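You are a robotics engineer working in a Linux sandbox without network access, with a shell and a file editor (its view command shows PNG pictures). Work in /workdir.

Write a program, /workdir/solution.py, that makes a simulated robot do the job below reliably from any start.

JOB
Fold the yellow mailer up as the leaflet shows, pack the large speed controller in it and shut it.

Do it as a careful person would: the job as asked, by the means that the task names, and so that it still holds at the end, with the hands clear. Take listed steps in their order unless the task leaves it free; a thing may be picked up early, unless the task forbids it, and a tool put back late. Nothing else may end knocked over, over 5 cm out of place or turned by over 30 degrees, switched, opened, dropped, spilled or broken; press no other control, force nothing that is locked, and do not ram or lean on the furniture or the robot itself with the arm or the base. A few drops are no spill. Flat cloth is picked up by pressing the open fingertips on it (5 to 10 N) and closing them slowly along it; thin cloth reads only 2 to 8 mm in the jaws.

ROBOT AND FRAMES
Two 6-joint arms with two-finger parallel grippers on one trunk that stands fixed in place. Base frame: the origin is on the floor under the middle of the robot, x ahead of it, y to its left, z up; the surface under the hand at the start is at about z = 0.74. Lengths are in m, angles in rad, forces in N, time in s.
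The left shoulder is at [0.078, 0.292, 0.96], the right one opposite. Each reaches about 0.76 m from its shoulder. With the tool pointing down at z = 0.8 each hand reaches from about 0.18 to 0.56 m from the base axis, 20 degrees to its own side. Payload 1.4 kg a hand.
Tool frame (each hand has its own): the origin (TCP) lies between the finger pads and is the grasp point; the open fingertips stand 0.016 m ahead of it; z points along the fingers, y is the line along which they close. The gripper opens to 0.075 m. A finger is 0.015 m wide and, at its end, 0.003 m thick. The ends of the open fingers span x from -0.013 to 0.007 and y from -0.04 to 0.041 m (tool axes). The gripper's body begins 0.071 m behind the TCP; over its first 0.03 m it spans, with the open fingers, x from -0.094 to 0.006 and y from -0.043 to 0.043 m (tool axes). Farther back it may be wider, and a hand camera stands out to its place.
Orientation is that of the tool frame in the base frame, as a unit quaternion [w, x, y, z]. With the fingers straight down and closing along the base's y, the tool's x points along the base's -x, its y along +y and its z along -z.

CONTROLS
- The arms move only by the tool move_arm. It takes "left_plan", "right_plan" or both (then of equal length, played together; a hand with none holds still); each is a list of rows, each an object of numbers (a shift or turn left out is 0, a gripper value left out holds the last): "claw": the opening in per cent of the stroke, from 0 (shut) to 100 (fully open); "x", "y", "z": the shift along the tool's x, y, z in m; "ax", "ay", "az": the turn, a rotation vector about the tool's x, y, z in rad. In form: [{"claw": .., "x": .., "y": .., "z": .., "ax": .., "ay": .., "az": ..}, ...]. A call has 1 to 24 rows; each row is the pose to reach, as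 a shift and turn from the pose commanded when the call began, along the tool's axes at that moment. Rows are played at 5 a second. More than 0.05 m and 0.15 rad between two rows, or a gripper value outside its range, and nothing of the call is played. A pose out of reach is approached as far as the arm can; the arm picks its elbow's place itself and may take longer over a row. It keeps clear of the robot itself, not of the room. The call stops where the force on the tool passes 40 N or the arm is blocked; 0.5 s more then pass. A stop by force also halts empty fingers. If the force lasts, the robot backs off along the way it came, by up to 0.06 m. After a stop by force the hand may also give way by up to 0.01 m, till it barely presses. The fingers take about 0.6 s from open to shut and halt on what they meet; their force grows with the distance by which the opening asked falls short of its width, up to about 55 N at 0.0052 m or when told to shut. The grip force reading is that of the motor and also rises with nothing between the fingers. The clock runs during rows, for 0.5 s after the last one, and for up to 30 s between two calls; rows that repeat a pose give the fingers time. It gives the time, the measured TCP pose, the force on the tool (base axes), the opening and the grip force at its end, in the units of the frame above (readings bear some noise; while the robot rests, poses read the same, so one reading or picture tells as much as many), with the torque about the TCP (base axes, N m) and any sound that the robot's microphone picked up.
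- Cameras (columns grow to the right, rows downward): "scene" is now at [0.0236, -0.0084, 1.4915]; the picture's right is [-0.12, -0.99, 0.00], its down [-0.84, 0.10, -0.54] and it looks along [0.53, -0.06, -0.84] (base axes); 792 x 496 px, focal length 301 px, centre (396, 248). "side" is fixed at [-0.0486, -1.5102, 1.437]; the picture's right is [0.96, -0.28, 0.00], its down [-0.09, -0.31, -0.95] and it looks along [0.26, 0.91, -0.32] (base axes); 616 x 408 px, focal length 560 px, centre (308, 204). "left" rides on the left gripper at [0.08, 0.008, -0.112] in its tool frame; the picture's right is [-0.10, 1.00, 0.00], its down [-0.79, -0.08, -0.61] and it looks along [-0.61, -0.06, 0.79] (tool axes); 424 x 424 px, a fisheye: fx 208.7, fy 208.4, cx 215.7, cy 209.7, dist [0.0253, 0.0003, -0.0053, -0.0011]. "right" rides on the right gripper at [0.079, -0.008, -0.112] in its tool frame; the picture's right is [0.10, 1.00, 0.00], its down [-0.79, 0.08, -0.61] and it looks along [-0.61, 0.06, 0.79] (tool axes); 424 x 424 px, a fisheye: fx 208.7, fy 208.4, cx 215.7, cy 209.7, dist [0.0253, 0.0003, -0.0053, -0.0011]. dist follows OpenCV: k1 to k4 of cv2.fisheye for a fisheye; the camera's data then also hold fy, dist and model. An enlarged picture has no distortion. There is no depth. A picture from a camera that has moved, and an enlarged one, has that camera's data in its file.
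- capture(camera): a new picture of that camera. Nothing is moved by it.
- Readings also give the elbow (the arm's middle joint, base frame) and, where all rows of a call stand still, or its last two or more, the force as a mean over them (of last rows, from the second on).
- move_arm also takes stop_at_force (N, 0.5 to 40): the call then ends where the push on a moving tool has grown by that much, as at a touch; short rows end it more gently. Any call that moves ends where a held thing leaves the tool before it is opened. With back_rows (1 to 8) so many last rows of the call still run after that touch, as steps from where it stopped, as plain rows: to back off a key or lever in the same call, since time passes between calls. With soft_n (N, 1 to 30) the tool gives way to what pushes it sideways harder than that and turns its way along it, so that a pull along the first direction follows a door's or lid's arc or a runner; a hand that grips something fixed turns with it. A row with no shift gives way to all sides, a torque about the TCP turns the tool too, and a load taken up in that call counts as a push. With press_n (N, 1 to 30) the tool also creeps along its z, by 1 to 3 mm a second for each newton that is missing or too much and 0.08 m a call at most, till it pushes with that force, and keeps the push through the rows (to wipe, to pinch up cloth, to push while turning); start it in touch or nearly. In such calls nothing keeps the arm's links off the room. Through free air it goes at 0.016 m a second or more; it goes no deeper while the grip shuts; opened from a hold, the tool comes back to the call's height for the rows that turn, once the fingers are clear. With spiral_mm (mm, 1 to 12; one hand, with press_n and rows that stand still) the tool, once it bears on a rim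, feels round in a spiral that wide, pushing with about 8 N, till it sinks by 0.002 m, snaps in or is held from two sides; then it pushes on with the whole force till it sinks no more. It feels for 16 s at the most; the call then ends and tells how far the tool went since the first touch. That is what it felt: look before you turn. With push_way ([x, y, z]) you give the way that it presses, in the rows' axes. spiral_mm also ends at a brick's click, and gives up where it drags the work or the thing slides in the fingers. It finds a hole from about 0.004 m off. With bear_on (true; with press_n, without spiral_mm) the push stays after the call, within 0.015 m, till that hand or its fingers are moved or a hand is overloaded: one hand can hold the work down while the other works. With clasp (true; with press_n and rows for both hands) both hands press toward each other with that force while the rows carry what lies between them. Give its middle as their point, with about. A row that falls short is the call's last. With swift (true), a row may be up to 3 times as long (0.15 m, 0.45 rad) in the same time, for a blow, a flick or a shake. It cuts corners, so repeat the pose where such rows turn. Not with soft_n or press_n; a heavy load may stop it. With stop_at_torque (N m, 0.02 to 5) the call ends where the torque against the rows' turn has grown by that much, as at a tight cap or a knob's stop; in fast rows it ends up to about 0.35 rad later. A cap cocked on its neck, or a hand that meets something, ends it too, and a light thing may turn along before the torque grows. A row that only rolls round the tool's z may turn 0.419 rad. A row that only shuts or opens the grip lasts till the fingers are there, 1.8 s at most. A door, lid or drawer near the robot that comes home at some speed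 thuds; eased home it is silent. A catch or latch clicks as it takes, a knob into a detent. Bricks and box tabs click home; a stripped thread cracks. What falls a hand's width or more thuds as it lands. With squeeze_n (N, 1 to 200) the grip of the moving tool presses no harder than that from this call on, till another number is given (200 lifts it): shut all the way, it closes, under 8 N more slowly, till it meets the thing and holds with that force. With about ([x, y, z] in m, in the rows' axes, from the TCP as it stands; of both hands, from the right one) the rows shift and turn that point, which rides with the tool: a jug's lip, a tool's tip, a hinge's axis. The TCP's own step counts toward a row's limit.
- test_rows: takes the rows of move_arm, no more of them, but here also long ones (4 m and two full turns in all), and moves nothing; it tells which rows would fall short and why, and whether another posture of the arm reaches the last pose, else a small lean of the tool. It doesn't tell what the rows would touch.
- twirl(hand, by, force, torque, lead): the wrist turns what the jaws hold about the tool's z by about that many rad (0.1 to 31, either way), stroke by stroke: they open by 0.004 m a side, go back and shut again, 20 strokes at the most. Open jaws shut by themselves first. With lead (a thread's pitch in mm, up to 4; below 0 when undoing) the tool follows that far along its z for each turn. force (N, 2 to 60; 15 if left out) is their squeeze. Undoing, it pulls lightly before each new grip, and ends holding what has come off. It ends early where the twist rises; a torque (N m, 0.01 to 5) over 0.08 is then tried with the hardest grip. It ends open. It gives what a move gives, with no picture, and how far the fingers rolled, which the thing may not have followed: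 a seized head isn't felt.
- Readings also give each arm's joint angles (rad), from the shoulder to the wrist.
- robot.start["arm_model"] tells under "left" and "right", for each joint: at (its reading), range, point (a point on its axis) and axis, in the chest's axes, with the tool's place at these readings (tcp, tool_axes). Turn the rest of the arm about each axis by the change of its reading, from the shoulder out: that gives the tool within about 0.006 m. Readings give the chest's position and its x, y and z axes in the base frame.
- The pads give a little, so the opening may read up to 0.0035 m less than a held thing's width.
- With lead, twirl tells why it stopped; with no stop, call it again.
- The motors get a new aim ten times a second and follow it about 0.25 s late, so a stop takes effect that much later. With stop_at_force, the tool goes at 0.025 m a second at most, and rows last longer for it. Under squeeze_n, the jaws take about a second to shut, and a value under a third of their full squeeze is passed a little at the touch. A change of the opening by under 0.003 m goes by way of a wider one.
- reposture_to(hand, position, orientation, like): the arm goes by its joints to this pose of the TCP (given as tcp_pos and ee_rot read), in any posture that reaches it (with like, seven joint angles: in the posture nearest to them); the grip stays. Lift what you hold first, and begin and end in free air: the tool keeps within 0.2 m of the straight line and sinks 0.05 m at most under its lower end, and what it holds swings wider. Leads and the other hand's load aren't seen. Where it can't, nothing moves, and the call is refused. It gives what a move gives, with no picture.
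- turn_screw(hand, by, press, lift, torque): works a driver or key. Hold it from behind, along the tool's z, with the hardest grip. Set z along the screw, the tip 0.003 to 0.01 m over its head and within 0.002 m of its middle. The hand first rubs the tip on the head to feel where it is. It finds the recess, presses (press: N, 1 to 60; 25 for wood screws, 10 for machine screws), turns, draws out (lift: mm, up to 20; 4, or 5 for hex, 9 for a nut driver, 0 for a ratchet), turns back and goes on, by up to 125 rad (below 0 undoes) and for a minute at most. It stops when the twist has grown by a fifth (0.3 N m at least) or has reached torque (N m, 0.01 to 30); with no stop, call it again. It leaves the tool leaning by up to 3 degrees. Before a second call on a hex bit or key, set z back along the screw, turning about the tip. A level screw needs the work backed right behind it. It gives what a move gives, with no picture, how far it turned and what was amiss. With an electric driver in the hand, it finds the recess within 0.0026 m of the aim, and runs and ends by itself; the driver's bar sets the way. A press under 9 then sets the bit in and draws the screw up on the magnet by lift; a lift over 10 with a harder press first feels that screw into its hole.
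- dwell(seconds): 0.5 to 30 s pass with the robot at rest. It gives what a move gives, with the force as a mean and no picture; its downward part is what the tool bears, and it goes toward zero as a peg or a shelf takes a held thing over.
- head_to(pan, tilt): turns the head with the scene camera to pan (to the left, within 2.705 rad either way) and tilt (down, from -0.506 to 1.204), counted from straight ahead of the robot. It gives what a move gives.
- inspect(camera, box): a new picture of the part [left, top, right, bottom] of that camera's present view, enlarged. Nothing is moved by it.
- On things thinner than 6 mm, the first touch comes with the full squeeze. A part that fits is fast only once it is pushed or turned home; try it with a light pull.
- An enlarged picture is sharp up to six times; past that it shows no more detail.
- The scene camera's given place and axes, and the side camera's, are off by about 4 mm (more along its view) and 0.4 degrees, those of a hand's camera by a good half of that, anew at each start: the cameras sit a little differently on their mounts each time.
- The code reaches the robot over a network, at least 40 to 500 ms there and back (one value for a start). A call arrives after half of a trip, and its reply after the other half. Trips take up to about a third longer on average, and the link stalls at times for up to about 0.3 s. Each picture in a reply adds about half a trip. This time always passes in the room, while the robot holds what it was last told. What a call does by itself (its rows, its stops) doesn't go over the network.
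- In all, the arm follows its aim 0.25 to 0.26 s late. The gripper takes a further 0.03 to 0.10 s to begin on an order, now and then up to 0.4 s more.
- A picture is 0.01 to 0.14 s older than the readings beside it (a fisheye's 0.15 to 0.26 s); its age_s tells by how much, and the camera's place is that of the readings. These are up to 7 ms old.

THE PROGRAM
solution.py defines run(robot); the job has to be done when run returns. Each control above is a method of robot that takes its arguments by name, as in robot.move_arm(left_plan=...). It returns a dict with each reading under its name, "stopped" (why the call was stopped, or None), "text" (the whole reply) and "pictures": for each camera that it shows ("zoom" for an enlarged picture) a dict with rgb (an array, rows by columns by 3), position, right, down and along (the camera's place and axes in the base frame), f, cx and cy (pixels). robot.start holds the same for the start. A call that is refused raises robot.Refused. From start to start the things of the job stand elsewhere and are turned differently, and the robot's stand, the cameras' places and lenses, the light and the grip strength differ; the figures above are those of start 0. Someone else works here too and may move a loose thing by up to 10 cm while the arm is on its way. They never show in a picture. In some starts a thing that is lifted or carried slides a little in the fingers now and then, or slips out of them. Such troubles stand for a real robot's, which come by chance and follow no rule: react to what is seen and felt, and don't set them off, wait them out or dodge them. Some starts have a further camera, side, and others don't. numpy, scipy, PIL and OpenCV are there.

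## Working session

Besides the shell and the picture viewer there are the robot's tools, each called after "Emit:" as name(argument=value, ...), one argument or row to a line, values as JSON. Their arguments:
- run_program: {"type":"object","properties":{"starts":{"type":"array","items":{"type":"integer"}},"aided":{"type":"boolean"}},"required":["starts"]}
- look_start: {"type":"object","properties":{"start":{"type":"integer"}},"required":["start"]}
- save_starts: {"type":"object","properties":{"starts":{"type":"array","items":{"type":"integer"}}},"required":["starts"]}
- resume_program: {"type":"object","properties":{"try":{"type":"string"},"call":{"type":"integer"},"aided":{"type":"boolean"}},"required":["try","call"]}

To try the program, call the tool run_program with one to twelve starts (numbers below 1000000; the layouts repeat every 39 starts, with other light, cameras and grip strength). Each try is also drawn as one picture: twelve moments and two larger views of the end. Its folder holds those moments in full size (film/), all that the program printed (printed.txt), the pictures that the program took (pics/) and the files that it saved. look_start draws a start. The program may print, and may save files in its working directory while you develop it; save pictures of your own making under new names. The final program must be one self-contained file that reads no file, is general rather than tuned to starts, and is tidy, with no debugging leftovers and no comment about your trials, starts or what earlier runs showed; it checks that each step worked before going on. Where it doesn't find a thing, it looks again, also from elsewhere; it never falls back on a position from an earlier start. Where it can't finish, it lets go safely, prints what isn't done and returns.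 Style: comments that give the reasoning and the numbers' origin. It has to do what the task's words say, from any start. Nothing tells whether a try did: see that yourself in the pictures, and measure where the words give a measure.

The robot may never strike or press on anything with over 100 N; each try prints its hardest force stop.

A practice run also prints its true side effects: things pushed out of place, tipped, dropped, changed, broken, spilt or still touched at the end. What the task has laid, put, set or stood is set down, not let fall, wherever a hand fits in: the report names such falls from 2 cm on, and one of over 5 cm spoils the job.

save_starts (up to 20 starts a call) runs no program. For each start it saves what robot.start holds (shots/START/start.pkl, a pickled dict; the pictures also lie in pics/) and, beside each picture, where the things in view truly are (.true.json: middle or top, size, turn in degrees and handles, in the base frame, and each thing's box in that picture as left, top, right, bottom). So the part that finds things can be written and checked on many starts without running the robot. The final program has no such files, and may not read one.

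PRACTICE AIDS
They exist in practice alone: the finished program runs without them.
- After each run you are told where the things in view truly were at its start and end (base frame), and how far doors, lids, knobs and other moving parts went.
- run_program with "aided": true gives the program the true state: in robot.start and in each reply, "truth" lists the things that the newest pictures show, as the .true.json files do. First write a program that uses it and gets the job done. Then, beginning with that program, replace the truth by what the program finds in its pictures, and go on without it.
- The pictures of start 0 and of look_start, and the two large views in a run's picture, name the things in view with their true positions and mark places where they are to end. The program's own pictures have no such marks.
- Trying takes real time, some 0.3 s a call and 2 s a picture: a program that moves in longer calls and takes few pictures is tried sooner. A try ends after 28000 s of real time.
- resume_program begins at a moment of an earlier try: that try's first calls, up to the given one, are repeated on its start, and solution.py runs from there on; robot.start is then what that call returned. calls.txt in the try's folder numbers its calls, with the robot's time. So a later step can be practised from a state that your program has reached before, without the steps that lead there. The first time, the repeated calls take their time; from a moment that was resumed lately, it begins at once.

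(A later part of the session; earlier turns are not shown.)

Emit:
run_program(
  starts=[117,120,123,126,129,132,135,138,141,144,147,150],
)

```text
start 117: the program ran to its end; ended at 1260 s after 529 calls; force stops 0; side effects: none; picture: runs/107_start117/film.png
truly, at the start (base frame, m): yellow mailer middle [0.349, 0.117, 0.741], turned -29.0 degrees; large speed controller middle [0.391, -0.152, 0.758], turned 13.0 degrees; yellow mailer inside top [0.351, 0.121, 0.743], turned -29.0 degrees; blue lead middle [0.325, -0.465, 0.743]; yellow mailer back wall middle [0.388, 0.185, 0.741], turned to -0.0 degrees (shut 90.0, open 0.0); yellow mailer left back ear middle [0.298, 0.234, 0.741], turned to 0.0 degrees (shut 90.0, open 0.0); orange lead middle [0.27, -0.465, 0.743]; yellow mailer left lid wing middle [0.346, 0.297, 0.741], turned to 0.0 degrees (shut 90.0, open 0.0); yellow mailer left outer wall middle [0.254, 0.171, 0.741], turned to -0.0 degrees (shut 90.0, open 0.0); yellow mailer lid middle [0.425, 0.252, 0.741], turned to -0.0 degrees (shut 90.0, open 0.0); yellow mailer left wall top middle [0.228, 0.186, 0.741], turned to -0.0 degrees (shut 90.0, open 0.0); blue plug middle [0.322, -0.581, 0.746], turned 180.0 degrees; blue plug middle [0.322, -0.349, 0.746], turned 0.0 degrees; yellow mailer left inner wall middle [0.202, 0.2, 0.741], turned to -0.0 degrees (shut 90.0, open 0.0); orange plug middle [0.267, -0.581, 0.746], turned 180.0 degrees; red lead middle [0.215, -0.465, 0.743]
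truly, at the end (base frame, m): yellow mailer middle [0.388, 0.062, 0.741], turned -84.0 degrees; large speed controller middle [0.395, 0.06, 0.761], turned 8.0 degrees; yellow mailer inside top [0.392, 0.062, 0.743], turned -84.0 degrees; orange plug middle [0.267, -0.349, 0.746], turned 0.0 degrees; blue plug middle [0.322, -0.349, 0.746], turned 0.0 degrees; red plug middle [0.212, -0.351, 0.746], turned 0.0 degrees; orange lead middle [0.27, -0.465, 0.743]; blue lead middle [0.325, -0.465, 0.743]; red lead middle [0.215, -0.465, 0.743]; orange plug middle [0.267, -0.581, 0.746], turned 180.0 degrees; blue plug middle [0.322, -0.581, 0.746], turned 180.0 degrees; red plug middle [0.212, -0.579, 0.746], turned 180.0 degrees; yellow mailer left wall top middle [0.379, 0.142, 0.795], turned to 85.5 degrees (shut 90.0, open 0.0); yellow mailer left front ear middle [0.349, 0.138, 0.767], turned to 89.4 degrees (shut 90.0, open 0.0); yellow mailer left outer wall middle [0.378, 0.145, 0.768], turned to 89.5 degrees (shut 90.0, open 0.0); yellow mailer left inner wall middle [0.379, 0.138, 0.769], turned to 93.7 degrees (shut 90.0, open 0.0)
truly, parts that move: yellow mailer back wall turns from 90 (shut) to 0 (open) degrees: -0 at the start, -0 to 146.1 on the way, 91.4 at the end; yellow mailer left back ear turns from 90 (shut) to 0 (open) degrees: 0 at the start, -22.3 to 152.6 on the way, 89.4 at the end; yellow mailer left lid wing turns from 90 (shut) to 0 (open) degrees: 0 at the start, 0 to 164.7 on the way, 94.2 at the end; yellow mailer left outer wall turns from 90 (shut) to 0 (open) degrees: -0 at the start, -1.2 to 90.5 on the way, 89.5 at the end; yellow mailer lid turns from 90 (shut) to 0 (open) degrees: -0 at the start, -4.7 to 91.2 on the way, 91.1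 at the end; yellow mailer left wall top turns from 90 (shut) to 0 (open) degrees: -0 at the start, -2.7 to 99 on the way, 85.5 at the end; yellow mailer left inner wall turns from 90 (shut) to 0 (open) degrees: -0 at the start, -0 to 108.7 on the way, 93.7 at the end; yellow mailer tuck flap turns from 90 (shut) to 0 (open) degrees: -0 at the start, -4.7 to 122.4 on the way, 88.4 at the end
The mailer is folded, the speed controller is in it and the lid is shut.

start 120: the program ran to its end; ended at 1253 s after 522 calls; force stops 0; side effects: none; picture: runs/107_start120/film.png
truly, at the start (base frame, m): yellow mailer middle [0.339, -0.043, 0.741], turned -18.0 degrees; large speed controller middle [0.458, -0.22, 0.758], turned -89.0 degrees; yellow mailer inside top [0.341, -0.039, 0.743], turned -18.0 degrees; yellow mailer left back ear middle [0.266, 0.061, 0.741], turned to 0.0 degrees (shut 90.0, open 0.0); yellow mailer left lid wing middle [0.301, 0.133, 0.741], turned to 0.0 degrees (shut 90.0, open 0.0); yellow mailer left outer wall middle [0.235, -0.009, 0.741], turned to -0.0 degrees (shut 90.0, open 0.0); yellow mailer left wall top middle [0.206, 0.0, 0.741], turned to -0.0 degrees (shut 90.0, open 0.0); yellow mailer back wall middle [0.363, 0.031, 0.741], turned to -0.0 degrees (shut 90.0, open 0.0); yellow mailer left inner wall middle [0.179, 0.009, 0.741], turned to -0.0 degrees (shut 90.0, open 0.0); yellow mailer lid middle [0.387, 0.104, 0.741], turned to -0.0 degrees (shut 90.0, open 0.0); yellow mailer right front ear middle [0.413, -0.148, 0.741], turned to -0.0 degrees (shut 90.0, open 0.0); blue plug middle [0.322, -0.349, 0.746], turned 0.0 degrees; yellow mailer front wall middle [0.315, -0.117, 0.741],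 turned to 0.0 degrees (shut 90.0, open 0.0); orange plug middle [0.267, -0.349, 0.746], turned 0.0 degrees; yellow mailer left front ear middle [0.218, -0.084, 0.741], turned to -0.0 degrees (shut 90.0, open 0.0); yellow mailer tuck flap middle [0.409, 0.173, 0.741], turned to -0.0 degrees (shut 90.0, open 0.0)
truly, at the end (base frame, m): yellow mailer middle [0.4, 0.066, 0.741], turned -82.0 degrees; large speed controller middle [0.404, 0.067, 0.761], turned -80.0 degrees; yellow mailer inside top [0.404, 0.067, 0.743], turned -82.0 degrees; orange plug middle [0.267, -0.349, 0.746], turned 0.0 degrees; blue plug middle [0.322, -0.349, 0.746], turned 0.0 degrees; red plug middle [0.212, -0.351, 0.746], turned 0.0 degrees; orange lead middle [0.27, -0.465, 0.743]; blue lead middle [0.325, -0.465, 0.743]; red lead middle [0.215, -0.465, 0.743]; orange plug middle [0.267, -0.581, 0.746], turned 180.0 degrees; blue plug middle [0.322, -0.581, 0.746], turned 180.0 degrees; yellow mailer left wall top middle [0.388, 0.145, 0.795], turned to 85.6 degrees (shut 90.0, open 0.0); red plug middle [0.212, -0.579, 0.746], turned 180.0 degrees; yellow mailer left front ear middle [0.359, 0.141, 0.767], turned to 89.4 degrees (shut 90.0, open 0.0); yellow mailer left outer wall middle [0.388, 0.149, 0.768], turned to 89.5 degrees (shut 90.0, open 0.0); yellow mailer left inner wall middle [0.389, 0.142, 0.769], turned to 93.6 degrees (shut 90.0, open 0.0)
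truly, parts that move: yellow mailer left back ear turns from 90 (shut) to 0 (open) degrees: 0 at the start, -27.8 to 159.1 on the way, 89.4 at the end; yellow mailer left lid wing turns from 90 (shut) to 0 (open) degrees: 0 at the start, 0 to 163.7 on the way, 93.9 at the end; yellow mailer left outer wall turns from 90 (shut) to 0 (open) degrees: -0 at the start, -1.8 to 90.5 on the way, 89.5 at the end; yellow mailer left wall top turns from 90 (shut) to 0 (open) degrees: -0 at the start, -3.5 to 97.9 on the way, 85.6 at the end; yellow mailer back wall turns from 90 (shut) to 0 (open) degrees: -0 at the start, -0 to 148.3 on the way, 91.4 at the end; yellow mailer left inner wall turns from 90 (shut) to 0 (open) degrees: -0 at the start, -0 to 108.1 on the way, 93.6 at the end; yellow mailer lid turns from 90 (shut) to 0 (open) degrees: -0 at the start, -3.6 to 91.2 on the way, 91.1 at the end; yellow mailer right front ear turns from 90 (shut) to 0 (open) degrees: -0 at the start, -29.7 to 149.7 on the way, 89.4 at the end
The mailer is folded, the speed controller is in it and the lid is shut.

start 123: the program ran to its end; ended at 1286 s after 536 calls; force stops 0; side effects: none; picture: runs/107_start123/film.png
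truly, at the start (base frame, m): yellow mailer middle [0.28, 0.083, 0.741], turned -111.0 degrees; large speed controller middle [0.305, -0.219, 0.758], turned -178.0 degrees; yellow mailer inside top [0.283, 0.082, 0.743], turned -111.0 degrees; yellow mailer left outer wall middle [0.319, 0.186, 0.741], turned to -0.0 degrees (shut 90.0, open 0.0); yellow mailer right back ear middle [0.315, -0.04, 0.741], turned to 0.0 degrees (shut 90.0, open 0.0); yellow mailer left back ear middle [0.388, 0.151, 0.741], turned to 0.0 degrees (shut 90.0, open 0.0); yellow mailer left wall top middle [0.329, 0.214, 0.741], turned to -0.0 degrees (shut 90.0, open 0.0); yellow mailer right lid wing middle [0.392, -0.057, 0.741], turned to 0.0 degrees (shut 90.0, open 0.0); yellow mailer back wall middle [0.353, 0.055, 0.741], turned to -0.0 degrees (shut 90.0, open 0.0); yellow mailer left front ear middle [0.245, 0.206, 0.741], turned to -0.0 degrees (shut 90.0, open 0.0); yellow mailer right inner wall middle [0.22, -0.075, 0.741], turned to -0.0 degrees (shut 90.0, open 0.0); yellow mailer right wall top middle [0.23, -0.048, 0.741], turned to -0.0 degrees (shut 90.0, open 0.0); yellow mailer front wall middle [0.207, 0.111, 0.741], turned to 0.0 degrees (shut 90.0, open 0.0); yellow mailer right outer wall middle [0.241, -0.02, 0.741], turned to -0.0 degrees (shut 90.0, open 0.0); yellow mailer left inner wall middle [0.34, 0.241, 0.741], turned to -0.0 degrees (shut 90.0, open 0.0); yellow mailer left lid wing middle [0.457, 0.113, 0.741], turned to 0.0 degrees (shut 90.0, open 0.0)
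truly, at the end (base frame, m): yellow mailer middle [0.394, 0.068, 0.741], turned -83.0 degrees; large speed controller middle [0.404, 0.067, 0.761], turned 99.0 degrees; yellow mailer inside top [0.398, 0.069, 0.743], turned -83.0 degrees; orange plug middle [0.267, -0.348, 0.746], turned 0.0 degrees; blue plug middle [0.322, -0.348, 0.746], turned 0.0 degrees; red plug middle [0.212, -0.351, 0.746], turned 0.0 degrees; orange lead middle [0.27, -0.465, 0.743]; blue lead middle [0.325, -0.465, 0.743]; red lead middle [0.215, -0.465, 0.743]; orange plug middle [0.267, -0.581, 0.746], turned -180.0 degrees; yellow mailer left wall top middle [0.384, 0.148, 0.795], turned to 86.4 degrees (shut 90.0, open 0.0); blue plug middle [0.322, -0.581, 0.746], turned -180.0 degrees; red plug middle [0.212, -0.579, 0.746], turned -180.0 degrees; yellow mailer left front ear middle [0.355, 0.144, 0.767], turned to 89.4 degrees (shut 90.0, open 0.0); yellow mailer left outer wall middle [0.384, 0.151, 0.768], turned to 89.5 degrees (shut 90.0, open 0.0); yellow mailer left inner wall middle [0.384, 0.144, 0.769], turned to 92.8 degrees (shut 90.0, open 0.0)
truly, parts that move: yellow mailer left outer wall turns from 90 (shut) to 0 (open) degrees: -0 at the start, -1.5 to 90.5 on the way, 89.5 at the end; yellow mailer right back ear turns from 90 (shut) to 0 (open) degrees: 0 at the start, -33.9 to 151.6 on the way, 89.4 at the end; yellow mailer left back ear turns from 90 (shut) to 0 (open) degrees: 0 at the start, -33.9 to 152.7 on the way, 89.4 at the end; yellow mailer left wall top turns from 90 (shut) to 0 (open) degrees: -0 at the start, -3 to 98.5 on the way, 86.4 at the end; yellow mailer right lid wing turns from 90 (shut) to 0 (open) degrees: 0 at the start, 0 to 165.4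 on the way, 93.6 at the end; yellow mailer back wall turns from 90 (shut) to 0 (open) degrees: -0 at the start, -0 to 149.9 on the way, 91.4 at the end; yellow mailer left front ear turns from 90 (shut) to 0 (open) degrees: -0 at the start, -28.6 to 151.3 on the way, 89.4 at the end; yellow mailer right inner wall turns from 90 (shut) to 0 (open) degrees: -0 at the start, -0.1 to 103.7 on the way, 93.9 at the end
The mailer is folded, the speed controller is in it and the lid is shut.

start 126: the program ran to its end; ended at 1244 s after 510 calls; force stops 2, the hardest at 40 N; side effects: none; picture: runs/107_start126/film.png
truly, at the start (base frame, m): yellow mailer middle [0.369, 0.153, 0.741], turned -103.0 degrees; large speed controller middle [0.403, -0.091, 0.758], turned 120.0 degrees; yellow mailer inside top [0.373, 0.152, 0.743], turned -103.0 degrees; red lead middle [0.315, -0.365, 0.743]; red plug middle [0.312, -0.479, 0.746], turned -180.0 degrees; orange lead middle [0.37, -0.365, 0.743]; yellow mailer left front ear middle [0.318, 0.27, 0.741], turned to -0.0 degrees (shut 90.0, open 0.0); yellow mailer front wall middle [0.293, 0.171, 0.741], turned to 0.0 degrees (shut 90.0, open 0.0); orange plug middle [0.367, -0.481, 0.746], turned -180.0 degrees; yellow mailer left outer wall middle [0.394, 0.26, 0.741], turned to -0.0 degrees (shut 90.0, open 0.0); yellow mailer left wall top middle [0.401, 0.289, 0.741], turned to -0.0 degrees (shut 90.0, open 0.0); blue lead middle [0.425, -0.365, 0.743]; blue plug middle [0.422, -0.481, 0.746], turned -180.0 degrees; yellow mailer left inner wall middle [0.408, 0.317, 0.741], turned to -0.0 degrees (shut 90.0, open 0.0); yellow mailer left back ear middle [0.467, 0.234, 0.741], turned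 to 0.0 degrees (shut 90.0, open 0.0); yellow mailer back wall middle [0.445, 0.135, 0.741], turned to -0.0 degrees (shut 90.0, open 0.0)
truly, at the end (base frame, m): yellow mailer middle [0.39, 0.067, 0.741], turned -83.0 degrees; large speed controller middle [0.393, 0.065, 0.761], turned 98.0 degrees; yellow mailer inside top [0.394, 0.067, 0.743], turned -83.0 degrees; red lead middle [0.315, -0.365, 0.743]; orange lead middle [0.37, -0.365, 0.743]; red plug middle [0.312, -0.479, 0.746], turned -180.0 degrees; red plug middle [0.312, -0.251, 0.746], turned 0.0 degrees; orange plug middle [0.367, -0.481, 0.746], turned -180.0 degrees; blue lead middle [0.425, -0.365, 0.743]; orange plug middle [0.367, -0.248, 0.746], turned 0.0 degrees; blue plug middle [0.422, -0.481, 0.746], turned -180.0 degrees; blue plug middle [0.422, -0.248, 0.746], turned 0.0 degrees; yellow mailer left wall top middle [0.38, 0.146, 0.795], turned to 85.3 degrees (shut 90.0, open 0.0); yellow mailer left front ear middle [0.351, 0.143, 0.767], turned to 89.4 degrees (shut 90.0, open 0.0); yellow mailer left outer wall middle [0.38, 0.15, 0.768], turned to 89.5 degrees (shut 90.0, open 0.0); yellow mailer left inner wall middle [0.38, 0.143, 0.769], turned to 93.9 degrees (shut 90.0, open 0.0)
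truly, parts that move: yellow mailer left front ear turns from 90 (shut) to 0 (open) degrees: -0 at the start, -31.9 to 153 on the way, 89.4 at the end; yellow mailer front wall turns from 90 (shut) to 0 (open) degrees: 0 at the start, 0 to 147.8 on the way, 88.9 at the end; yellow mailer left outer wall turns from 90 (shut) to 0 (open) degrees: -0 at the start, -1.2 to 90.5 on the way, 89.5 at the end; yellow mailer left wall top turns from 90 (shut) to 0 (open) degrees: -0 at the start, -2.7 to 99.3 on the way, 85.3 at the end; yellow mailer left inner wall turns from 90 (shut) to 0 (open) degrees: -0 at the start, -0 to 107.9 on the way, 93.9 at the end; yellow mailer left back ear turns from 90 (shut) to 0 (open) degrees: 0 at the start, -45.1 to 155.8 on the way, 89.4 at the end; yellow mailer back wall turns from 90 (shut) to 0 (open) degrees: -0 at the start, -0 to 153 on the way, 91.4 at the end; yellow mailer lid turns from 90 (shut) to 0 (open) degrees: -0 at the start, -3.5 to 91.2 on the way, 91.1 at the end
The mailer is folded, the speed controller is in it and the lid is shut.

start 129: the program ran to its end; ended at 1174 s after 472 calls; force stops 0; side effects: none; picture: runs/107_start129/film.png
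truly, at the start (base frame, m): yellow mailer middle [0.383, 0.34, 0.741], turned -114.0 degrees; large speed controller middle [0.47, -0.037, 0.758], turned -162.0 degrees; yellow mailer inside top [0.387, 0.338, 0.743], turned -114.0 degrees; orange lead middle [0.32, -0.315, 0.743]; red lead middle [0.265, -0.315, 0.743]; blue lead middle [0.375, -0.315, 0.743]; orange plug middle [0.317, -0.431, 0.746], turned -180.0 degrees; red plug middle [0.262, -0.429, 0.746], turned -180.0 degrees; blue plug middle [0.372, -0.431, 0.746], turned -180.0 degrees; yellow mailer left front ear middle [0.355, 0.464, 0.741], turned to -0.0 degrees (shut 90.0, open 0.0); orange plug middle [0.317, -0.198, 0.746], turned 0.0 degrees; yellow mailer front wall middle [0.312, 0.371, 0.741], turned to 0.0 degrees (shut 90.0, open 0.0); red plug middle [0.262, -0.201, 0.746], turned 0.0 degrees; blue plug middle [0.372, -0.198, 0.746], turned 0.0 degrees; yellow mailer left outer wall middle [0.428, 0.44, 0.741], turned to -0.0 degrees (shut 90.0, open 0.0); yellow mailer left wall top middle [0.44, 0.467, 0.741], turned to -0.0 degrees (shut 90.0, open 0.0)
truly, at the end (base frame, m): yellow mailer middle [0.4, 0.065, 0.741], turned -82.0 degrees; large speed controller middle [0.41, 0.062, 0.761], turned -170.0 degrees; yellow mailer inside top [0.404, 0.066, 0.743], turned -82.0 degrees; red plug middle [0.262, -0.429, 0.746], turned -180.0 degrees; orange plug middle [0.317, -0.431, 0.746], turned -180.0 degrees; red lead middle [0.265, -0.315, 0.743]; orange lead middle [0.32, -0.315, 0.743]; blue plug middle [0.372, -0.431, 0.746], turned -180.0 degrees; blue lead middle [0.375, -0.315, 0.743]; red plug middle [0.262, -0.201, 0.746], turned 0.0 degrees; orange plug middle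 [0.317, -0.198, 0.746], turned 0.0 degrees; blue plug middle [0.372, -0.198, 0.746], turned 0.0 degrees; yellow mailer left wall top middle [0.388, 0.144, 0.795], turned to 85.2 degrees (shut 90.0, open 0.0); yellow mailer left front ear middle [0.358, 0.14, 0.768], turned to 89.4 degrees (shut 90.0, open 0.0); yellow mailer left outer wall middle [0.388, 0.148, 0.768], turned to 89.5 degrees (shut 90.0, open 0.0); yellow mailer left inner wall middle [0.389, 0.141, 0.769], turned to 94.0 degrees (shut 90.0, open 0.0)
truly, parts that move: yellow mailer left front ear turns from 90 (shut) to 0 (open) degrees: -0 at the start, -29 to 151.3 on the way, 89.4 at the end; yellow mailer front wall turns from 90 (shut) to 0 (open) degrees: 0 at the start, 0 to 147.2 on the way, 86.1 at the end; yellow mailer left outer wall turns from 90 (shut) to 0 (open) degrees: -0 at the start, -1.5 to 90.5 on the way, 89.5 at the end; yellow mailer left wall top turns from 90 (shut) to 0 (open) degrees: -0 at the start, -3 to 98.9 on the way, 85.2 at the end; yellow mailer right front ear turns from 90 (shut) to 0 (open) degrees: -0 at the start, -29 to 154.7 on the way, 89.4 at the end; yellow mailer right outer wall turns from 90 (shut) to 0 (open) degrees: -0 at the start, -1.7 to 90.6 on the way, 89.5 at the end; yellow mailer right wall top turns from 90 (shut) to 0 (open) degrees: -0 at the start, -4 to 98.2 on the way, 85.4 at the end; yellow mailer right back ear turns from 90 (shut) to 0 (open) degrees: 0 at the start, -27.2 to 152.6 on the way, 89.4 at the end
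The mailer is folded, the speed controller is in it and the lid is shut.

start 132: the program ran to its end; ended at 1237 s after 465 calls; force stops 0; side effects: none; picture: runs/107_start132/film.png
truly, at the start (base frame, m): yellow mailer middle [0.321, 0.086, 0.741], turned -85.0 degrees; large speed controller middle [0.522, -0.055, 0.758], turned 83.0 degrees; yellow mailer inside top [0.325, 0.086, 0.743], turned -85.0 degrees; yellow mailer left outer wall middle [0.311, 0.195, 0.741], turned to -0.0 degrees (shut 90.0, open 0.0); yellow mailer left wall top middle [0.308, 0.225, 0.741], turned to -0.0 degrees (shut 90.0, open 0.0); yellow mailer right inner wall middle [0.337, -0.082, 0.741], turned to -0.0 degrees (shut 90.0, open 0.0); yellow mailer left back ear middle [0.388, 0.195, 0.741], turned to 0.0 degrees (shut 90.0, open 0.0); yellow mailer left inner wall middle [0.306, 0.254, 0.741], turned to -0.0 degrees (shut 90.0, open 0.0); yellow mailer right wall top middle [0.334, -0.053, 0.741], turned to -0.0 degrees (shut 90.0, open 0.0); yellow mailer right outer wall middle [0.331, -0.024, 0.741], turned to -0.0 degrees (shut 90.0, open 0.0); yellow mailer right front ear middle [0.254, -0.023, 0.741], turned to -0.0 degrees (shut 90.0, open 0.0); yellow mailer left front ear middle [0.235, 0.181, 0.741], turned to -0.0 degrees (shut 90.0, open 0.0); yellow mailer left lid wing middle [0.467, 0.191, 0.741], turned to 0.0 degrees (shut 90.0, open 0.0); yellow mailer back wall middle [0.399, 0.093, 0.741], turned to -0.0 degrees (shut 90.0, open 0.0); yellow mailer right back ear middle [0.407, -0.009, 0.741], turned to 0.0 degrees (shut 90.0, open 0.0); yellow mailer front wall middle [0.244, 0.079, 0.741], turned to 0.0 degrees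 (shut 90.0, open 0.0)
truly, at the end (base frame, m): yellow mailer middle [0.391, 0.081, 0.741], turned -83.0 degrees; large speed controller middle [0.405, 0.081, 0.761], turned 9.0 degrees; yellow mailer inside top [0.395, 0.082, 0.743], turned -83.0 degrees; red lead middle [0.265, -0.415, 0.743]; orange lead middle [0.32, -0.415, 0.743]; red plug middle [0.262, -0.301, 0.746], turned 0.0 degrees; orange plug middle [0.317, -0.298, 0.746], turned 0.0 degrees; blue lead middle [0.375, -0.415, 0.743]; blue plug middle [0.372, -0.298, 0.746], turned 0.0 degrees; red plug middle [0.262, -0.529, 0.746], turned -180.0 degrees; orange plug middle [0.317, -0.531, 0.746], turned -180.0 degrees; blue plug middle [0.372, -0.531, 0.746], turned -180.0 degrees; yellow mailer left wall top middle [0.382, 0.161, 0.795], turned to 86.3 degrees (shut 90.0, open 0.0); yellow mailer left front ear middle [0.35, 0.157, 0.769], turned to 89.4 degrees (shut 90.0, open 0.0); yellow mailer left outer wall middle [0.381, 0.164, 0.768], turned to 89.5 degrees (shut 90.0, open 0.0); yellow mailer left inner wall middle [0.382, 0.157, 0.769], turned to 92.9 degrees (shut 90.0, open 0.0)
truly, parts that move: yellow mailer left outer wall turns from 90 (shut) to 0 (open) degrees: -0 at the start, -1.4 to 90.5 on the way, 89.5 at the end; yellow mailer left wall top turns from 90 (shut) to 0 (open) degrees: -0 at the start, -2.9 to 98.9 on the way, 86.3 at the end; yellow mailer right inner wall turns from 90 (shut) to 0 (open) degrees: -0 at the start, -0.2 to 105.9 on the way, 93.5 at the end; yellow mailer left back ear turns from 90 (shut) to 0 (open) degrees: 0 at the start, -25.6 to 155.3 on the way, 89.4 at the end; yellow mailer left inner wall turns from 90 (shut) to 0 (open) degrees: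 -0 at the start, -0 to 97.9 on the way, 92.9 at the end; yellow mailer right wall top turns from 90 (shut) to 0 (open) degrees: -0 at the start, -3.9 to 98.7 on the way, 85.7 at the end; yellow mailer right outer wall turns from 90 (shut) to 0 (open) degrees: -0 at the start, -1.6 to 90.5 on the way, 89.5 at the end; yellow mailer right front ear turns from 90 (shut) to 0 (open) degrees: -0 at the start, -31 to 153 on the way, 89.4 at the end
The mailer is folded, the speed controller is in it and the lid is shut.

start 135: the program ran to its end; ended at 1313 s after 514 calls; force stops 0; side effects: none; picture: runs/107_start135/film.png
truly, at the start (base frame, m): yellow mailer middle [0.345, 0.229, 0.741], turned -25.0 degrees; large speed controller middle [0.305, -0.109, 0.758], turned 91.0 degrees; yellow mailer inside top [0.347, 0.232, 0.743], turned -25.0 degrees; yellow mailer front wall middle [0.312, 0.158, 0.741], turned to 0.0 degrees (shut 90.0, open 0.0); yellow mailer left outer wall middle [0.245, 0.275, 0.741], turned to -0.0 degrees (shut 90.0, open 0.0); yellow mailer right front ear middle [0.405, 0.116, 0.741], turned to -0.0 degrees (shut 90.0, open 0.0); yellow mailer left back ear middle [0.285, 0.341, 0.741], turned to 0.0 degrees (shut 90.0, open 0.0); yellow mailer left wall top middle [0.218, 0.288, 0.741], turned to -0.0 degrees (shut 90.0, open 0.0); yellow mailer back wall middle [0.378, 0.3, 0.741], turned to -0.0 degrees (shut 90.0, open 0.0); yellow mailer left front ear middle [0.22, 0.202, 0.741], turned to -0.0 degrees (shut 90.0, open 0.0); yellow mailer left inner wall middle [0.192, 0.3, 0.741], turned to -0.0 degrees (shut 90.0, open 0.0); orange plug middle [0.267, -0.199, 0.746], turned 0.0 degrees;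 blue plug middle [0.322, -0.199, 0.746], turned 0.0 degrees; red plug middle [0.212, -0.201, 0.746], turned 0.0 degrees; yellow mailer left lid wing middle [0.328, 0.408, 0.741], turned to 0.0 degrees (shut 90.0, open 0.0); yellow mailer lid middle [0.41, 0.369, 0.741], turned to -0.0 degrees (shut 90.0, open 0.0)
truly, at the end (base frame, m): yellow mailer middle [0.396, 0.067, 0.741], turned -81.0 degrees; large speed controller middle [0.404, 0.067, 0.761], turned 8.0 degrees; yellow mailer inside top [0.399, 0.068, 0.743], turned -81.0 degrees; orange plug middle [0.267, -0.431, 0.746], turned 180.0 degrees; orange lead middle [0.27, -0.315, 0.743]; blue plug middle [0.322, -0.431, 0.746], turned 180.0 degrees; red plug middle [0.212, -0.429, 0.746], turned 180.0 degrees; blue lead middle [0.325, -0.315, 0.743]; red lead middle [0.215, -0.315, 0.743]; orange plug middle [0.267, -0.199, 0.746], turned 0.0 degrees; blue plug middle [0.322, -0.199, 0.746], turned 0.0 degrees; red plug middle [0.212, -0.201, 0.746], turned 0.0 degrees; yellow mailer left wall top middle [0.384, 0.147, 0.795], turned to 85.5 degrees (shut 90.0, open 0.0); yellow mailer left front ear middle [0.352, 0.142, 0.769], turned to 89.4 degrees (shut 90.0, open 0.0); yellow mailer left outer wall middle [0.383, 0.15, 0.768], turned to 89.5 degrees (shut 90.0, open 0.0); yellow mailer left inner wall middle [0.384, 0.143, 0.769], turned to 93.7 degrees (shut 90.0, open 0.0)
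truly, parts that move: yellow mailer front wall turns from 90 (shut) to 0 (open) degrees: 0 at the start, 0 to 146.9 on the way, 84.4 at the end; yellow mailer left outer wall turns from 90 (shut) to 0 (open) degrees: -0 at the start, -1.4 to 90.5 on the way, 89.5 at the end; yellow mailer right front ear turns from 90 (shut) to 0 (open) degrees: -0 at the start, -27.9 to 154.7 on the way, 89.4 at the end; yellow mailer left back ear turns from 90 (shut) to 0 (open) degrees: 0 at the start, -27.8 to 153.8 on the way, 89.4 at the end; yellow mailer left wall top turns from 90 (shut) to 0 (open) degrees: -0 at the start, -3.1 to 98.8 on the way, 85.5 at the end; yellow mailer back wall turns from 90 (shut) to 0 (open) degrees: -0 at the start, -0 to 148.4 on the way, 91.4 at the end; yellow mailer left front ear turns from 90 (shut) to 0 (open) degrees: -0 at the start, -27.9 to 149.5 on the way, 89.4 at the end; yellow mailer left inner wall turns from 90 (shut) to 0 (open) degrees: -0 at the start, -0.1 to 108.3 on the way, 93.7 at the end
The mailer is folded, the speed controller is in it and the lid is shut.

start 138: the program ran to its end; ended at 1260 s after 501 calls; force stops 1, the hardest at 40 N; side effects: none; picture: runs/107_start138/film.png
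truly, at the start (base frame, m): yellow mailer middle [0.463, 0.128, 0.741], turned -42.0 degrees; large speed controller middle [0.537, -0.059, 0.758], turned -162.0 degrees; yellow mailer inside top [0.465, 0.131, 0.743], turned -42.0 degrees; yellow mailer left inner wall middle [0.337, 0.241, 0.741], turned to -0.0 degrees (shut 90.0, open 0.0); yellow mailer left wall top middle [0.359, 0.222, 0.741], turned to -0.0 degrees (shut 90.0, open 0.0); yellow mailer left outer wall middle [0.381, 0.202, 0.741], turned to -0.0 degrees (shut 90.0, open 0.0); yellow mailer left front ear middle [0.335, 0.139, 0.741], turned to -0.0 degrees (shut 90.0, open 0.0); yellow mailer left back ear middle [0.438, 0.253, 0.741], turned to 0.0 degrees (shut 90.0, open 0.0); yellow mailer left lid wing middle [0.499, 0.304, 0.741], turned to 0.0 degrees (shut 90.0, open 0.0); yellow mailer front wall middle [0.411, 0.07, 0.741], turned to 0.0 degrees (shut 90.0, open 0.0); yellow mailer back wall middle [0.515, 0.186, 0.741], turned to -0.0 degrees (shut 90.0, open 0.0); yellow mailer lid middle [0.566, 0.243, 0.741], turned to -0.0 degrees (shut 90.0, open 0.0); yellow mailer right front ear middle [0.487, 0.003, 0.741], turned to -0.0 degrees (shut 90.0, open 0.0); red plug middle [0.312, -0.351, 0.746], turned 0.0 degrees; orange plug middle [0.367, -0.348, 0.746], turned 0.0 degrees; yellow mailer tuck flap middle [0.614, 0.297, 0.741], turned to -0.0 degrees (shut 90.0, open 0.0)
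truly, at the end (base frame, m): yellow mailer middle [0.398, 0.058, 0.741], turned -83.0 degrees; large speed controller middle [0.406, 0.058, 0.761], turned -173.0 degrees; yellow mailer inside top [0.402, 0.059, 0.743], turned -83.0 degrees; red plug middle [0.312, -0.351, 0.746], turned 0.0 degrees; red lead middle [0.315, -0.465, 0.743]; orange plug middle [0.367, -0.348, 0.746], turned 0.0 degrees; orange lead middle [0.37, -0.465, 0.743]; blue plug middle [0.422, -0.348, 0.746], turned 0.0 degrees; blue lead middle [0.425, -0.465, 0.743]; red plug middle [0.312, -0.579, 0.746], turned -180.0 degrees; orange plug middle [0.367, -0.581, 0.746], turned -180.0 degrees; yellow mailer left wall top middle [0.388, 0.138, 0.795], turned to 85.6 degrees (shut 90.0, open 0.0); yellow mailer left front ear middle [0.359, 0.134, 0.767], turned to 89.4 degrees (shut 90.0, open 0.0); yellow mailer left outer wall middle [0.388, 0.141, 0.768], turned to 89.5 degrees (shut 90.0, open 0.0); blue plug middle [0.422, -0.581, 0.746], turned -180.0 degrees; yellow mailer left inner wall middle [0.389, 0.134, 0.769], turned to 93.6 degrees (shut 90.0, open 0.0)
truly, parts that move: yellow mailer left inner wall turns from 90 (shut) to 0 (open) degrees: -0 at the start, -0 to 106.6 on the way, 93.6 at the end; yellow mailer left wall top turns from 90 (shut) to 0 (open) degrees: -0 at the start, -3.2 to 98.5 on the way, 85.6 at the end; yellow mailer left outer wall turns from 90 (shut) to 0 (open) degrees: -0 at the start, -1.5 to 90.5 on the way, 89.5 at the end; yellow mailer left front ear turns from 90 (shut) to 0 (open) degrees: -0 at the start, -69.5 to 153.6 on the way, 89.4 at the end; yellow mailer left back ear turns from 90 (shut) to 0 (open) degrees: 0 at the start, -26.3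 to 152.3 on the way, 89.4 at the end; yellow mailer left lid wing turns from 90 (shut) to 0 (open) degrees: 0 at the start, 0 to 165.9 on the way, 94.7 at the end; yellow mailer front wall turns from 90 (shut) to 0 (open) degrees: 0 at the start, 0 to 158.2 on the way, 88.9 at the end; yellow mailer back wall turns from 90 (shut) to 0 (open) degrees: -0 at the start, -0 to 147.4 on the way, 91.4 at the end
The mailer is folded, the speed controller is in it and the lid is shut.

start 141: the program ran to its end; ended at 1277 s after 505 calls; force stops 0; side effects: none; picture: runs/107_start141/film.png
truly, at the start (base frame, m): yellow mailer middle [0.271, 0.124, 0.741], turned -72.0 degrees; large speed controller middle [0.337, -0.135, 0.758], turned -155.0 degrees; yellow mailer inside top [0.275, 0.125, 0.743], turned -72.0 degrees; yellow mailer left back ear middle [0.312, 0.245, 0.741], turned to 0.0 degrees (shut 90.0, open 0.0); yellow mailer right inner wall middle [0.324, -0.036, 0.741], turned to -0.0 degrees (shut 90.0, open 0.0); yellow mailer left outer wall middle [0.236, 0.228, 0.741], turned to -0.0 degrees (shut 90.0, open 0.0); yellow mailer left wall top middle [0.227, 0.257, 0.741], turned to -0.0 degrees (shut 90.0, open 0.0); yellow mailer left lid wing middle [0.39, 0.259, 0.741], turned to 0.0 degrees (shut 90.0, open 0.0); yellow mailer right wall top middle [0.315, -0.009, 0.741], turned to -0.0 degrees (shut 90.0, open 0.0); yellow mailer left inner wall middle [0.218, 0.284, 0.741], turned to -0.0 degrees (shut 90.0, open 0.0); yellow mailer back wall middle [0.345, 0.148, 0.741], turned to -0.0 degrees (shut 90.0, open 0.0); yellow mailer right outer wall middle [0.306, 0.019, 0.741], turned to -0.0 degrees (shut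 90.0, open 0.0); yellow mailer right front ear middle [0.231, 0.003, 0.741], turned to -0.0 degrees (shut 90.0, open 0.0); yellow mailer lid middle [0.418, 0.172, 0.741], turned to -0.0 degrees (shut 90.0, open 0.0); yellow mailer left front ear middle [0.166, 0.197, 0.741], turned to -0.0 degrees (shut 90.0, open 0.0); yellow mailer right back ear middle [0.376, 0.051, 0.741], turned to 0.0 degrees (shut 90.0, open 0.0)
truly, at the end (base frame, m): yellow mailer middle [0.396, 0.064, 0.741], turned -82.0 degrees; large speed controller middle [0.401, 0.063, 0.761], turned -172.0 degrees; yellow mailer inside top [0.4, 0.065, 0.743], turned -82.0 degrees; orange lead middle [0.27, -0.415, 0.743]; blue lead middle [0.325, -0.415, 0.743]; red lead middle [0.215, -0.415, 0.743]; orange plug middle [0.267, -0.299, 0.746], turned 0.0 degrees; blue plug middle [0.322, -0.299, 0.746], turned 0.0 degrees; red plug middle [0.212, -0.301, 0.746], turned 0.0 degrees; orange plug middle [0.267, -0.531, 0.746], turned 180.0 degrees; blue plug middle [0.322, -0.531, 0.746], turned 180.0 degrees; red plug middle [0.212, -0.529, 0.746], turned 180.0 degrees; yellow mailer left wall top middle [0.385, 0.144, 0.795], turned to 85.2 degrees (shut 90.0, open 0.0); yellow mailer left front ear middle [0.356, 0.14, 0.767], turned to 89.4 degrees (shut 90.0, open 0.0); yellow mailer left outer wall middle [0.385, 0.147, 0.768], turned to 89.5 degrees (shut 90.0, open 0.0); yellow mailer left inner wall middle [0.386, 0.14, 0.769], turned to 94.0 degrees (shut 90.0, open 0.0)
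truly, parts that move: yellow mailer left back ear turns from 90 (shut) to 0 (open) degrees: 0 at the start, -32.3 to 157.2 on the way, 89.4 at the end; yellow mailer right inner wall turns from 90 (shut) to 0 (open) degrees: -0 at the start, -0.1 to 108.7 on the way, 93.8 at the end; yellow mailer left outer wall turns from 90 (shut) to 0 (open) degrees: -0 at the start, -1.6 to 90.3 on the way, 89.5 at the end; yellow mailer left wall top turns from 90 (shut) to 0 (open) degrees: -0 at the start, -3.1 to 98.2 on the way, 85.2 at the end; yellow mailer left lid wing turns from 90 (shut) to 0 (open) degrees: 0 at the start, 0 to 165.7 on the way, 94.8 at the end; yellow mailer right wall top turns from 90 (shut) to 0 (open) degrees: -0 at the start, -3.9 to 98.1 on the way, 85.4 at the end; yellow mailer left inner wall turns from 90 (shut) to 0 (open) degrees: -0 at the start, -0 to 105.7 on the way, 94 at the end; yellow mailer back wall turns from 90 (shut) to 0 (open) degrees: -0 at the start, -0 to 149.4 on the way, 91.4 at the end
The mailer is folded, the speed controller is in it and the lid is shut.

start 144: the program ran to its end; ended at 1143 s after 475 calls; force stops 0; side effects: none; picture: runs/107_start144/film.png
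truly, at the start (base frame, m): yellow mailer middle [0.368, 0.196, 0.741], turned -56.0 degrees; large speed controller middle [0.555, 0.081, 0.758], turned 168.0 degrees; yellow mailer inside top [0.371, 0.198, 0.743], turned -56.0 degrees; red lead middle [0.315, -0.315, 0.743]; red plug middle [0.312, -0.429, 0.746], turned 180.0 degrees; orange plug middle [0.367, -0.431, 0.746], turned 180.0 degrees; orange lead middle [0.37, -0.315, 0.743]; blue plug middle [0.422, -0.431, 0.746], turned 180.0 degrees; blue lead middle [0.425, -0.315, 0.743]; red plug middle [0.312, -0.201, 0.746], turned 0.0 degrees; yellow mailer left inner wall middle [0.274, 0.336, 0.741], turned to -0.0 degrees (shut 90.0, open 0.0); yellow mailer left wall top middle [0.29, 0.312, 0.741], turned to -0.0 degrees (shut 90.0, open 0.0); yellow mailer left outer wall middle [0.307, 0.287, 0.741], turned to -0.0 degrees (shut 90.0, open 0.0); orange plug middle [0.367, -0.199, 0.746], turned 0.0 degrees; yellow mailer left back ear middle [0.375, 0.323, 0.741], turned to 0.0 degrees (shut 90.0, open 0.0); yellow mailer left front ear middle [0.247, 0.238, 0.741], turned to -0.0 degrees (shut 90.0, open 0.0)
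truly, at the end (base frame, m): yellow mailer middle [0.409, 0.062, 0.741], turned -85.0 degrees; large speed controller middle [0.409, 0.065, 0.761], turned -174.0 degrees; yellow mailer inside top [0.413, 0.062, 0.743], turned -85.0 degrees; red plug middle [0.312, -0.429, 0.746], turned 180.0 degrees; red lead middle [0.315, -0.315, 0.743]; orange plug middle [0.367, -0.431, 0.746], turned 180.0 degrees; orange lead middle [0.37, -0.315, 0.743]; blue plug middle [0.422, -0.431, 0.746], turned 180.0 degrees; blue lead middle [0.425, -0.315, 0.743]; red plug middle [0.312, -0.201, 0.746], turned 0.0 degrees; orange plug middle [0.367, -0.199, 0.746], turned 0.0 degrees; blue plug middle [0.422, -0.199, 0.746], turned 0.0 degrees; yellow mailer left wall top middle [0.402, 0.142, 0.795], turned to 85.4 degrees (shut 90.0, open 0.0); yellow mailer left front ear middle [0.372, 0.139, 0.768], turned to 89.4 degrees (shut 90.0, open 0.0); yellow mailer left outer wall middle [0.402, 0.145, 0.768], turned to 89.5 degrees (shut 90.0, open 0.0); yellow mailer left inner wall middle [0.403, 0.138, 0.769], turned to 93.8 degrees (shut 90.0, open 0.0)
truly, parts that move: yellow mailer left inner wall turns from 90 (shut) to 0 (open) degrees: -0 at the start, -0 to 108.4 on the way, 93.8 at the end; yellow mailer left wall top turns from 90 (shut) to 0 (open) degrees: -0 at the start, -2.7 to 98.9 on the way, 85.4 at the end; yellow mailer left outer wall turns from 90 (shut) to 0 (open) degrees: -0 at the start, -1.1 to 90.5 on the way, 89.5 at the end; yellow mailer left back ear turns from 90 (shut) to 0 (open) degrees: 0 at the start, -39.1 to 155.4 on the way, 89.4 at the end; yellow mailer left front ear turns from 90 (shut) to 0 (open) degrees: -0 at the start, -27.9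 to 148.9 on the way, 89.4 at the end; yellow mailer left lid wing turns from 90 (shut) to 0 (open) degrees: 0 at the start, 0 to 163.3 on the way, 94 at the end; yellow mailer back wall turns from 90 (shut) to 0 (open) degrees: -0 at the start, -0 to 151.4 on the way, 91.4 at the end; yellow mailer right back ear turns from 90 (shut) to 0 (open) degrees: 0 at the start, -39.1 to 152.7 on the way, 89.4 at the end
The mailer is folded, the speed controller is in it and the lid is shut.

start 147: the program ran to its end; ended at 1253 s after 525 calls; force stops 0; side effects: none; picture: runs/107_start147/film.png
truly, at the start (base frame, m): yellow mailer middle [0.368, 0.076, 0.741], turned -41.0 degrees; large speed controller middle [0.337, -0.236, 0.758], turned 120.0 degrees; yellow mailer inside top [0.371, 0.079, 0.743], turned -41.0 degrees; yellow mailer left outer wall middle [0.285, 0.148, 0.741], turned to -0.0 degrees (shut 90.0, open 0.0); yellow mailer left wall top middle [0.262, 0.167, 0.741], turned to -0.0 degrees (shut 90.0, open 0.0); yellow mailer left front ear middle [0.241, 0.085, 0.741], turned to -0.0 degrees (shut 90.0, open 0.0); yellow mailer left back ear middle [0.341, 0.201, 0.741], turned to 0.0 degrees (shut 90.0, open 0.0); yellow mailer left inner wall middle [0.24, 0.186, 0.741], turned to -0.0 degrees (shut 90.0, open 0.0); yellow mailer front wall middle [0.318, 0.017, 0.741], turned to 0.0 degrees (shut 90.0, open 0.0); yellow mailer back wall middle [0.419, 0.135, 0.741], turned to -0.0 degrees (shut 90.0, open 0.0); yellow mailer left lid wing middle [0.4, 0.253, 0.741], turned to 0.0 degrees (shut 90.0, open 0.0); yellow mailer lid middle [0.469, 0.193, 0.741], turned to -0.0 degrees (shut 90.0, open 0.0);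 yellow mailer right outer wall middle [0.452, 0.005, 0.741], turned to -0.0 degrees (shut 90.0, open 0.0); yellow mailer right front ear middle [0.396, -0.049, 0.741], turned to -0.0 degrees (shut 90.0, open 0.0); yellow mailer right back ear middle [0.496, 0.068, 0.741], turned to 0.0 degrees (shut 90.0, open 0.0); yellow mailer right wall top middle [0.475, -0.015, 0.741], turned to -0.0 degrees (shut 90.0, open 0.0)
truly, at the end (base frame, m): yellow mailer middle [0.408, 0.05, 0.741], turned -82.0 degrees; large speed controller middle [0.415, 0.048, 0.761], turned 97.0 degrees; yellow mailer inside top [0.412, 0.051, 0.743], turned -82.0 degrees; orange plug middle [0.267, -0.349, 0.746], turned 0.0 degrees; blue plug middle [0.322, -0.349, 0.746], turned 0.0 degrees; red plug middle [0.212, -0.351, 0.746], turned 0.0 degrees; orange lead middle [0.27, -0.465, 0.743]; blue lead middle [0.325, -0.465, 0.743]; red lead middle [0.215, -0.465, 0.743]; orange plug middle [0.267, -0.581, 0.746], turned 180.0 degrees; blue plug middle [0.322, -0.581, 0.746], turned 180.0 degrees; red plug middle [0.212, -0.579, 0.746], turned 180.0 degrees; yellow mailer left wall top middle [0.396, 0.129, 0.795], turned to 85.2 degrees (shut 90.0, open 0.0); yellow mailer left front ear middle [0.367, 0.125, 0.767], turned to 89.4 degrees (shut 90.0, open 0.0); yellow mailer left outer wall middle [0.396, 0.133, 0.768], turned to 89.5 degrees (shut 90.0, open 0.0); yellow mailer left inner wall middle [0.397, 0.126, 0.769], turned to 94.0 degrees (shut 90.0, open 0.0)
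truly, parts that move: yellow mailer left outer wall turns from 90 (shut) to 0 (open) degrees: -0 at the start, -1.3 to 90.5 on the way, 89.5 at the end; yellow mailer left wall top turns from 90 (shut) to 0 (open) degrees: -0 at the start, -2.8 to 99.2 on the way, 85.2 at the end; yellow mailer left front ear turns from 90 (shut) to 0 (open) degrees: -0 at the start, -26.4 to 154.7 on the way, 89.4 at the end; yellow mailer left back ear turns from 90 (shut) to 0 (open) degrees: 0 at the start, -27.4 to 156.7 on the way, 89.4 at the end; yellow mailer left inner wall turns from 90 (shut) to 0 (open) degrees: -0 at the start, -0 to 108.6 on the way, 94 at the end; yellow mailer front wall turns from 90 (shut) to 0 (open) degrees: 0 at the start, 0 to 145.7 on the way, 88.2 at the end; yellow mailer back wall turns from 90 (shut) to 0 (open) degrees: -0 at the start, -0.1 to 147.8 on the way, 91.4 at the end; yellow mailer left lid wing turns from 90 (shut) to 0 (open) degrees: 0 at the start, 0 to 169.2 on the way, 95.1 at the end
The mailer is folded, the speed controller is in it and the lid is shut.

start 150: the program ran to its end; ended at 1154 s after 485 calls; force stops 1, the hardest at 40 N; side effects: none; picture: runs/107_start150/film.png
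truly, at the start (base frame, m): yellow mailer middle [0.408, -0.014, 0.741], turned -22.0 degrees; large speed controller middle [0.487, -0.231, 0.758], turned 156.0 degrees; yellow mailer inside top [0.41, -0.01, 0.743], turned -22.0 degrees; orange plug middle [0.317, -0.299, 0.746], turned 0.0 degrees; blue plug middle [0.372, -0.299, 0.746], turned 0.0 degrees; red plug middle [0.262, -0.301, 0.746], turned 0.0 degrees; yellow mailer front wall middle [0.38, -0.086, 0.741], turned to 0.0 degrees (shut 90.0, open 0.0); orange lead middle [0.32, -0.415, 0.743]; red lead middle [0.265, -0.415, 0.743]; blue lead middle [0.375, -0.415, 0.743]; yellow mailer left front ear middle [0.285, -0.047, 0.741], turned to -0.0 degrees (shut 90.0, open 0.0); yellow mailer right front ear middle [0.475, -0.123, 0.741], turned to -0.0 degrees (shut 90.0, open 0.0); yellow mailer left outer wall middle [0.306, 0.027, 0.741], turned to -0.0 degrees (shut 90.0, open 0.0); yellow mailer right outer wall middle [0.511, -0.055, 0.741], turned to -0.0 degrees (shut 90.0, open 0.0); yellow mailer left wall top middle [0.279, 0.038, 0.741], turned to -0.0 degrees (shut 90.0, open 0.0); yellow mailer right wall top middle [0.538, -0.066, 0.741], turned to -0.0 degrees (shut 90.0, open 0.0)
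truly, at the end (base frame, m): yellow mailer middle [0.404, 0.069, 0.741], turned -84.0 degrees; large speed controller middle [0.41, 0.067, 0.761], turned -173.0 degrees; yellow mailer inside top [0.408, 0.069, 0.743], turned -84.0 degrees; red lead middle [0.265, -0.415, 0.743]; orange lead middle [0.32, -0.415, 0.743]; red plug middle [0.262, -0.301, 0.746], turned 0.0 degrees; orange plug middle [0.317, -0.299, 0.746], turned 0.0 degrees; blue lead middle [0.375, -0.415, 0.743]; blue plug middle [0.372, -0.299, 0.746], turned 0.0 degrees; red plug middle [0.262, -0.529, 0.746], turned 180.0 degrees; orange plug middle [0.317, -0.531, 0.746], turned 180.0 degrees; blue plug middle [0.372, -0.531, 0.746], turned 180.0 degrees; yellow mailer left wall top middle [0.395, 0.149, 0.795], turned to 85.1 degrees (shut 90.0, open 0.0); yellow mailer left front ear middle [0.364, 0.145, 0.768], turned to 89.4 degrees (shut 90.0, open 0.0); yellow mailer left outer wall middle [0.395, 0.152, 0.768], turned to 89.5 degrees (shut 90.0, open 0.0); yellow mailer left inner wall middle [0.396, 0.145, 0.769], turned to 94.1 degrees (shut 90.0, open 0.0)
truly, parts that move: yellow mailer front wall turns from 90 (shut) to 0 (open) degrees: 0 at the start, 0 to 147.5 on the way, 85.9 at the end; yellow mailer left front ear turns from 90 (shut) to 0 (open) degrees: -0 at the start, -30.5 to 150 on the way, 89.4 at the end; yellow mailer right front ear turns from 90 (shut) to 0 (open) degrees: -0 at the start, -30.5 to 151.7 on the way, 89.4 at the end; yellow mailer left outer wall turns from 90 (shut) to 0 (open) degrees: -0 at the start, -1.8 to 90.5 on the way, 89.5 at the end; yellow mailer right outer wall turns from 90 (shut) to 0 (open) degrees: -0 at the start, -1.3 to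 90.5 on the way, 89.5 at the end; yellow mailer left wall top turns from 90 (shut) to 0 (open) degrees: -0 at the start, -3.6 to 98 on the way, 85.1 at the end; yellow mailer right wall top turns from 90 (shut) to 0 (open) degrees: -0 at the start, -3.2 to 98.8 on the way, 85.4 at the end; yellow mailer left lid wing turns from 90 (shut) to 0 (open) degrees: 0 at the start, 0 to 165.9 on the way, 94.8 at the end
The mailer is folded, the speed controller is in it and the lid is shut.
```

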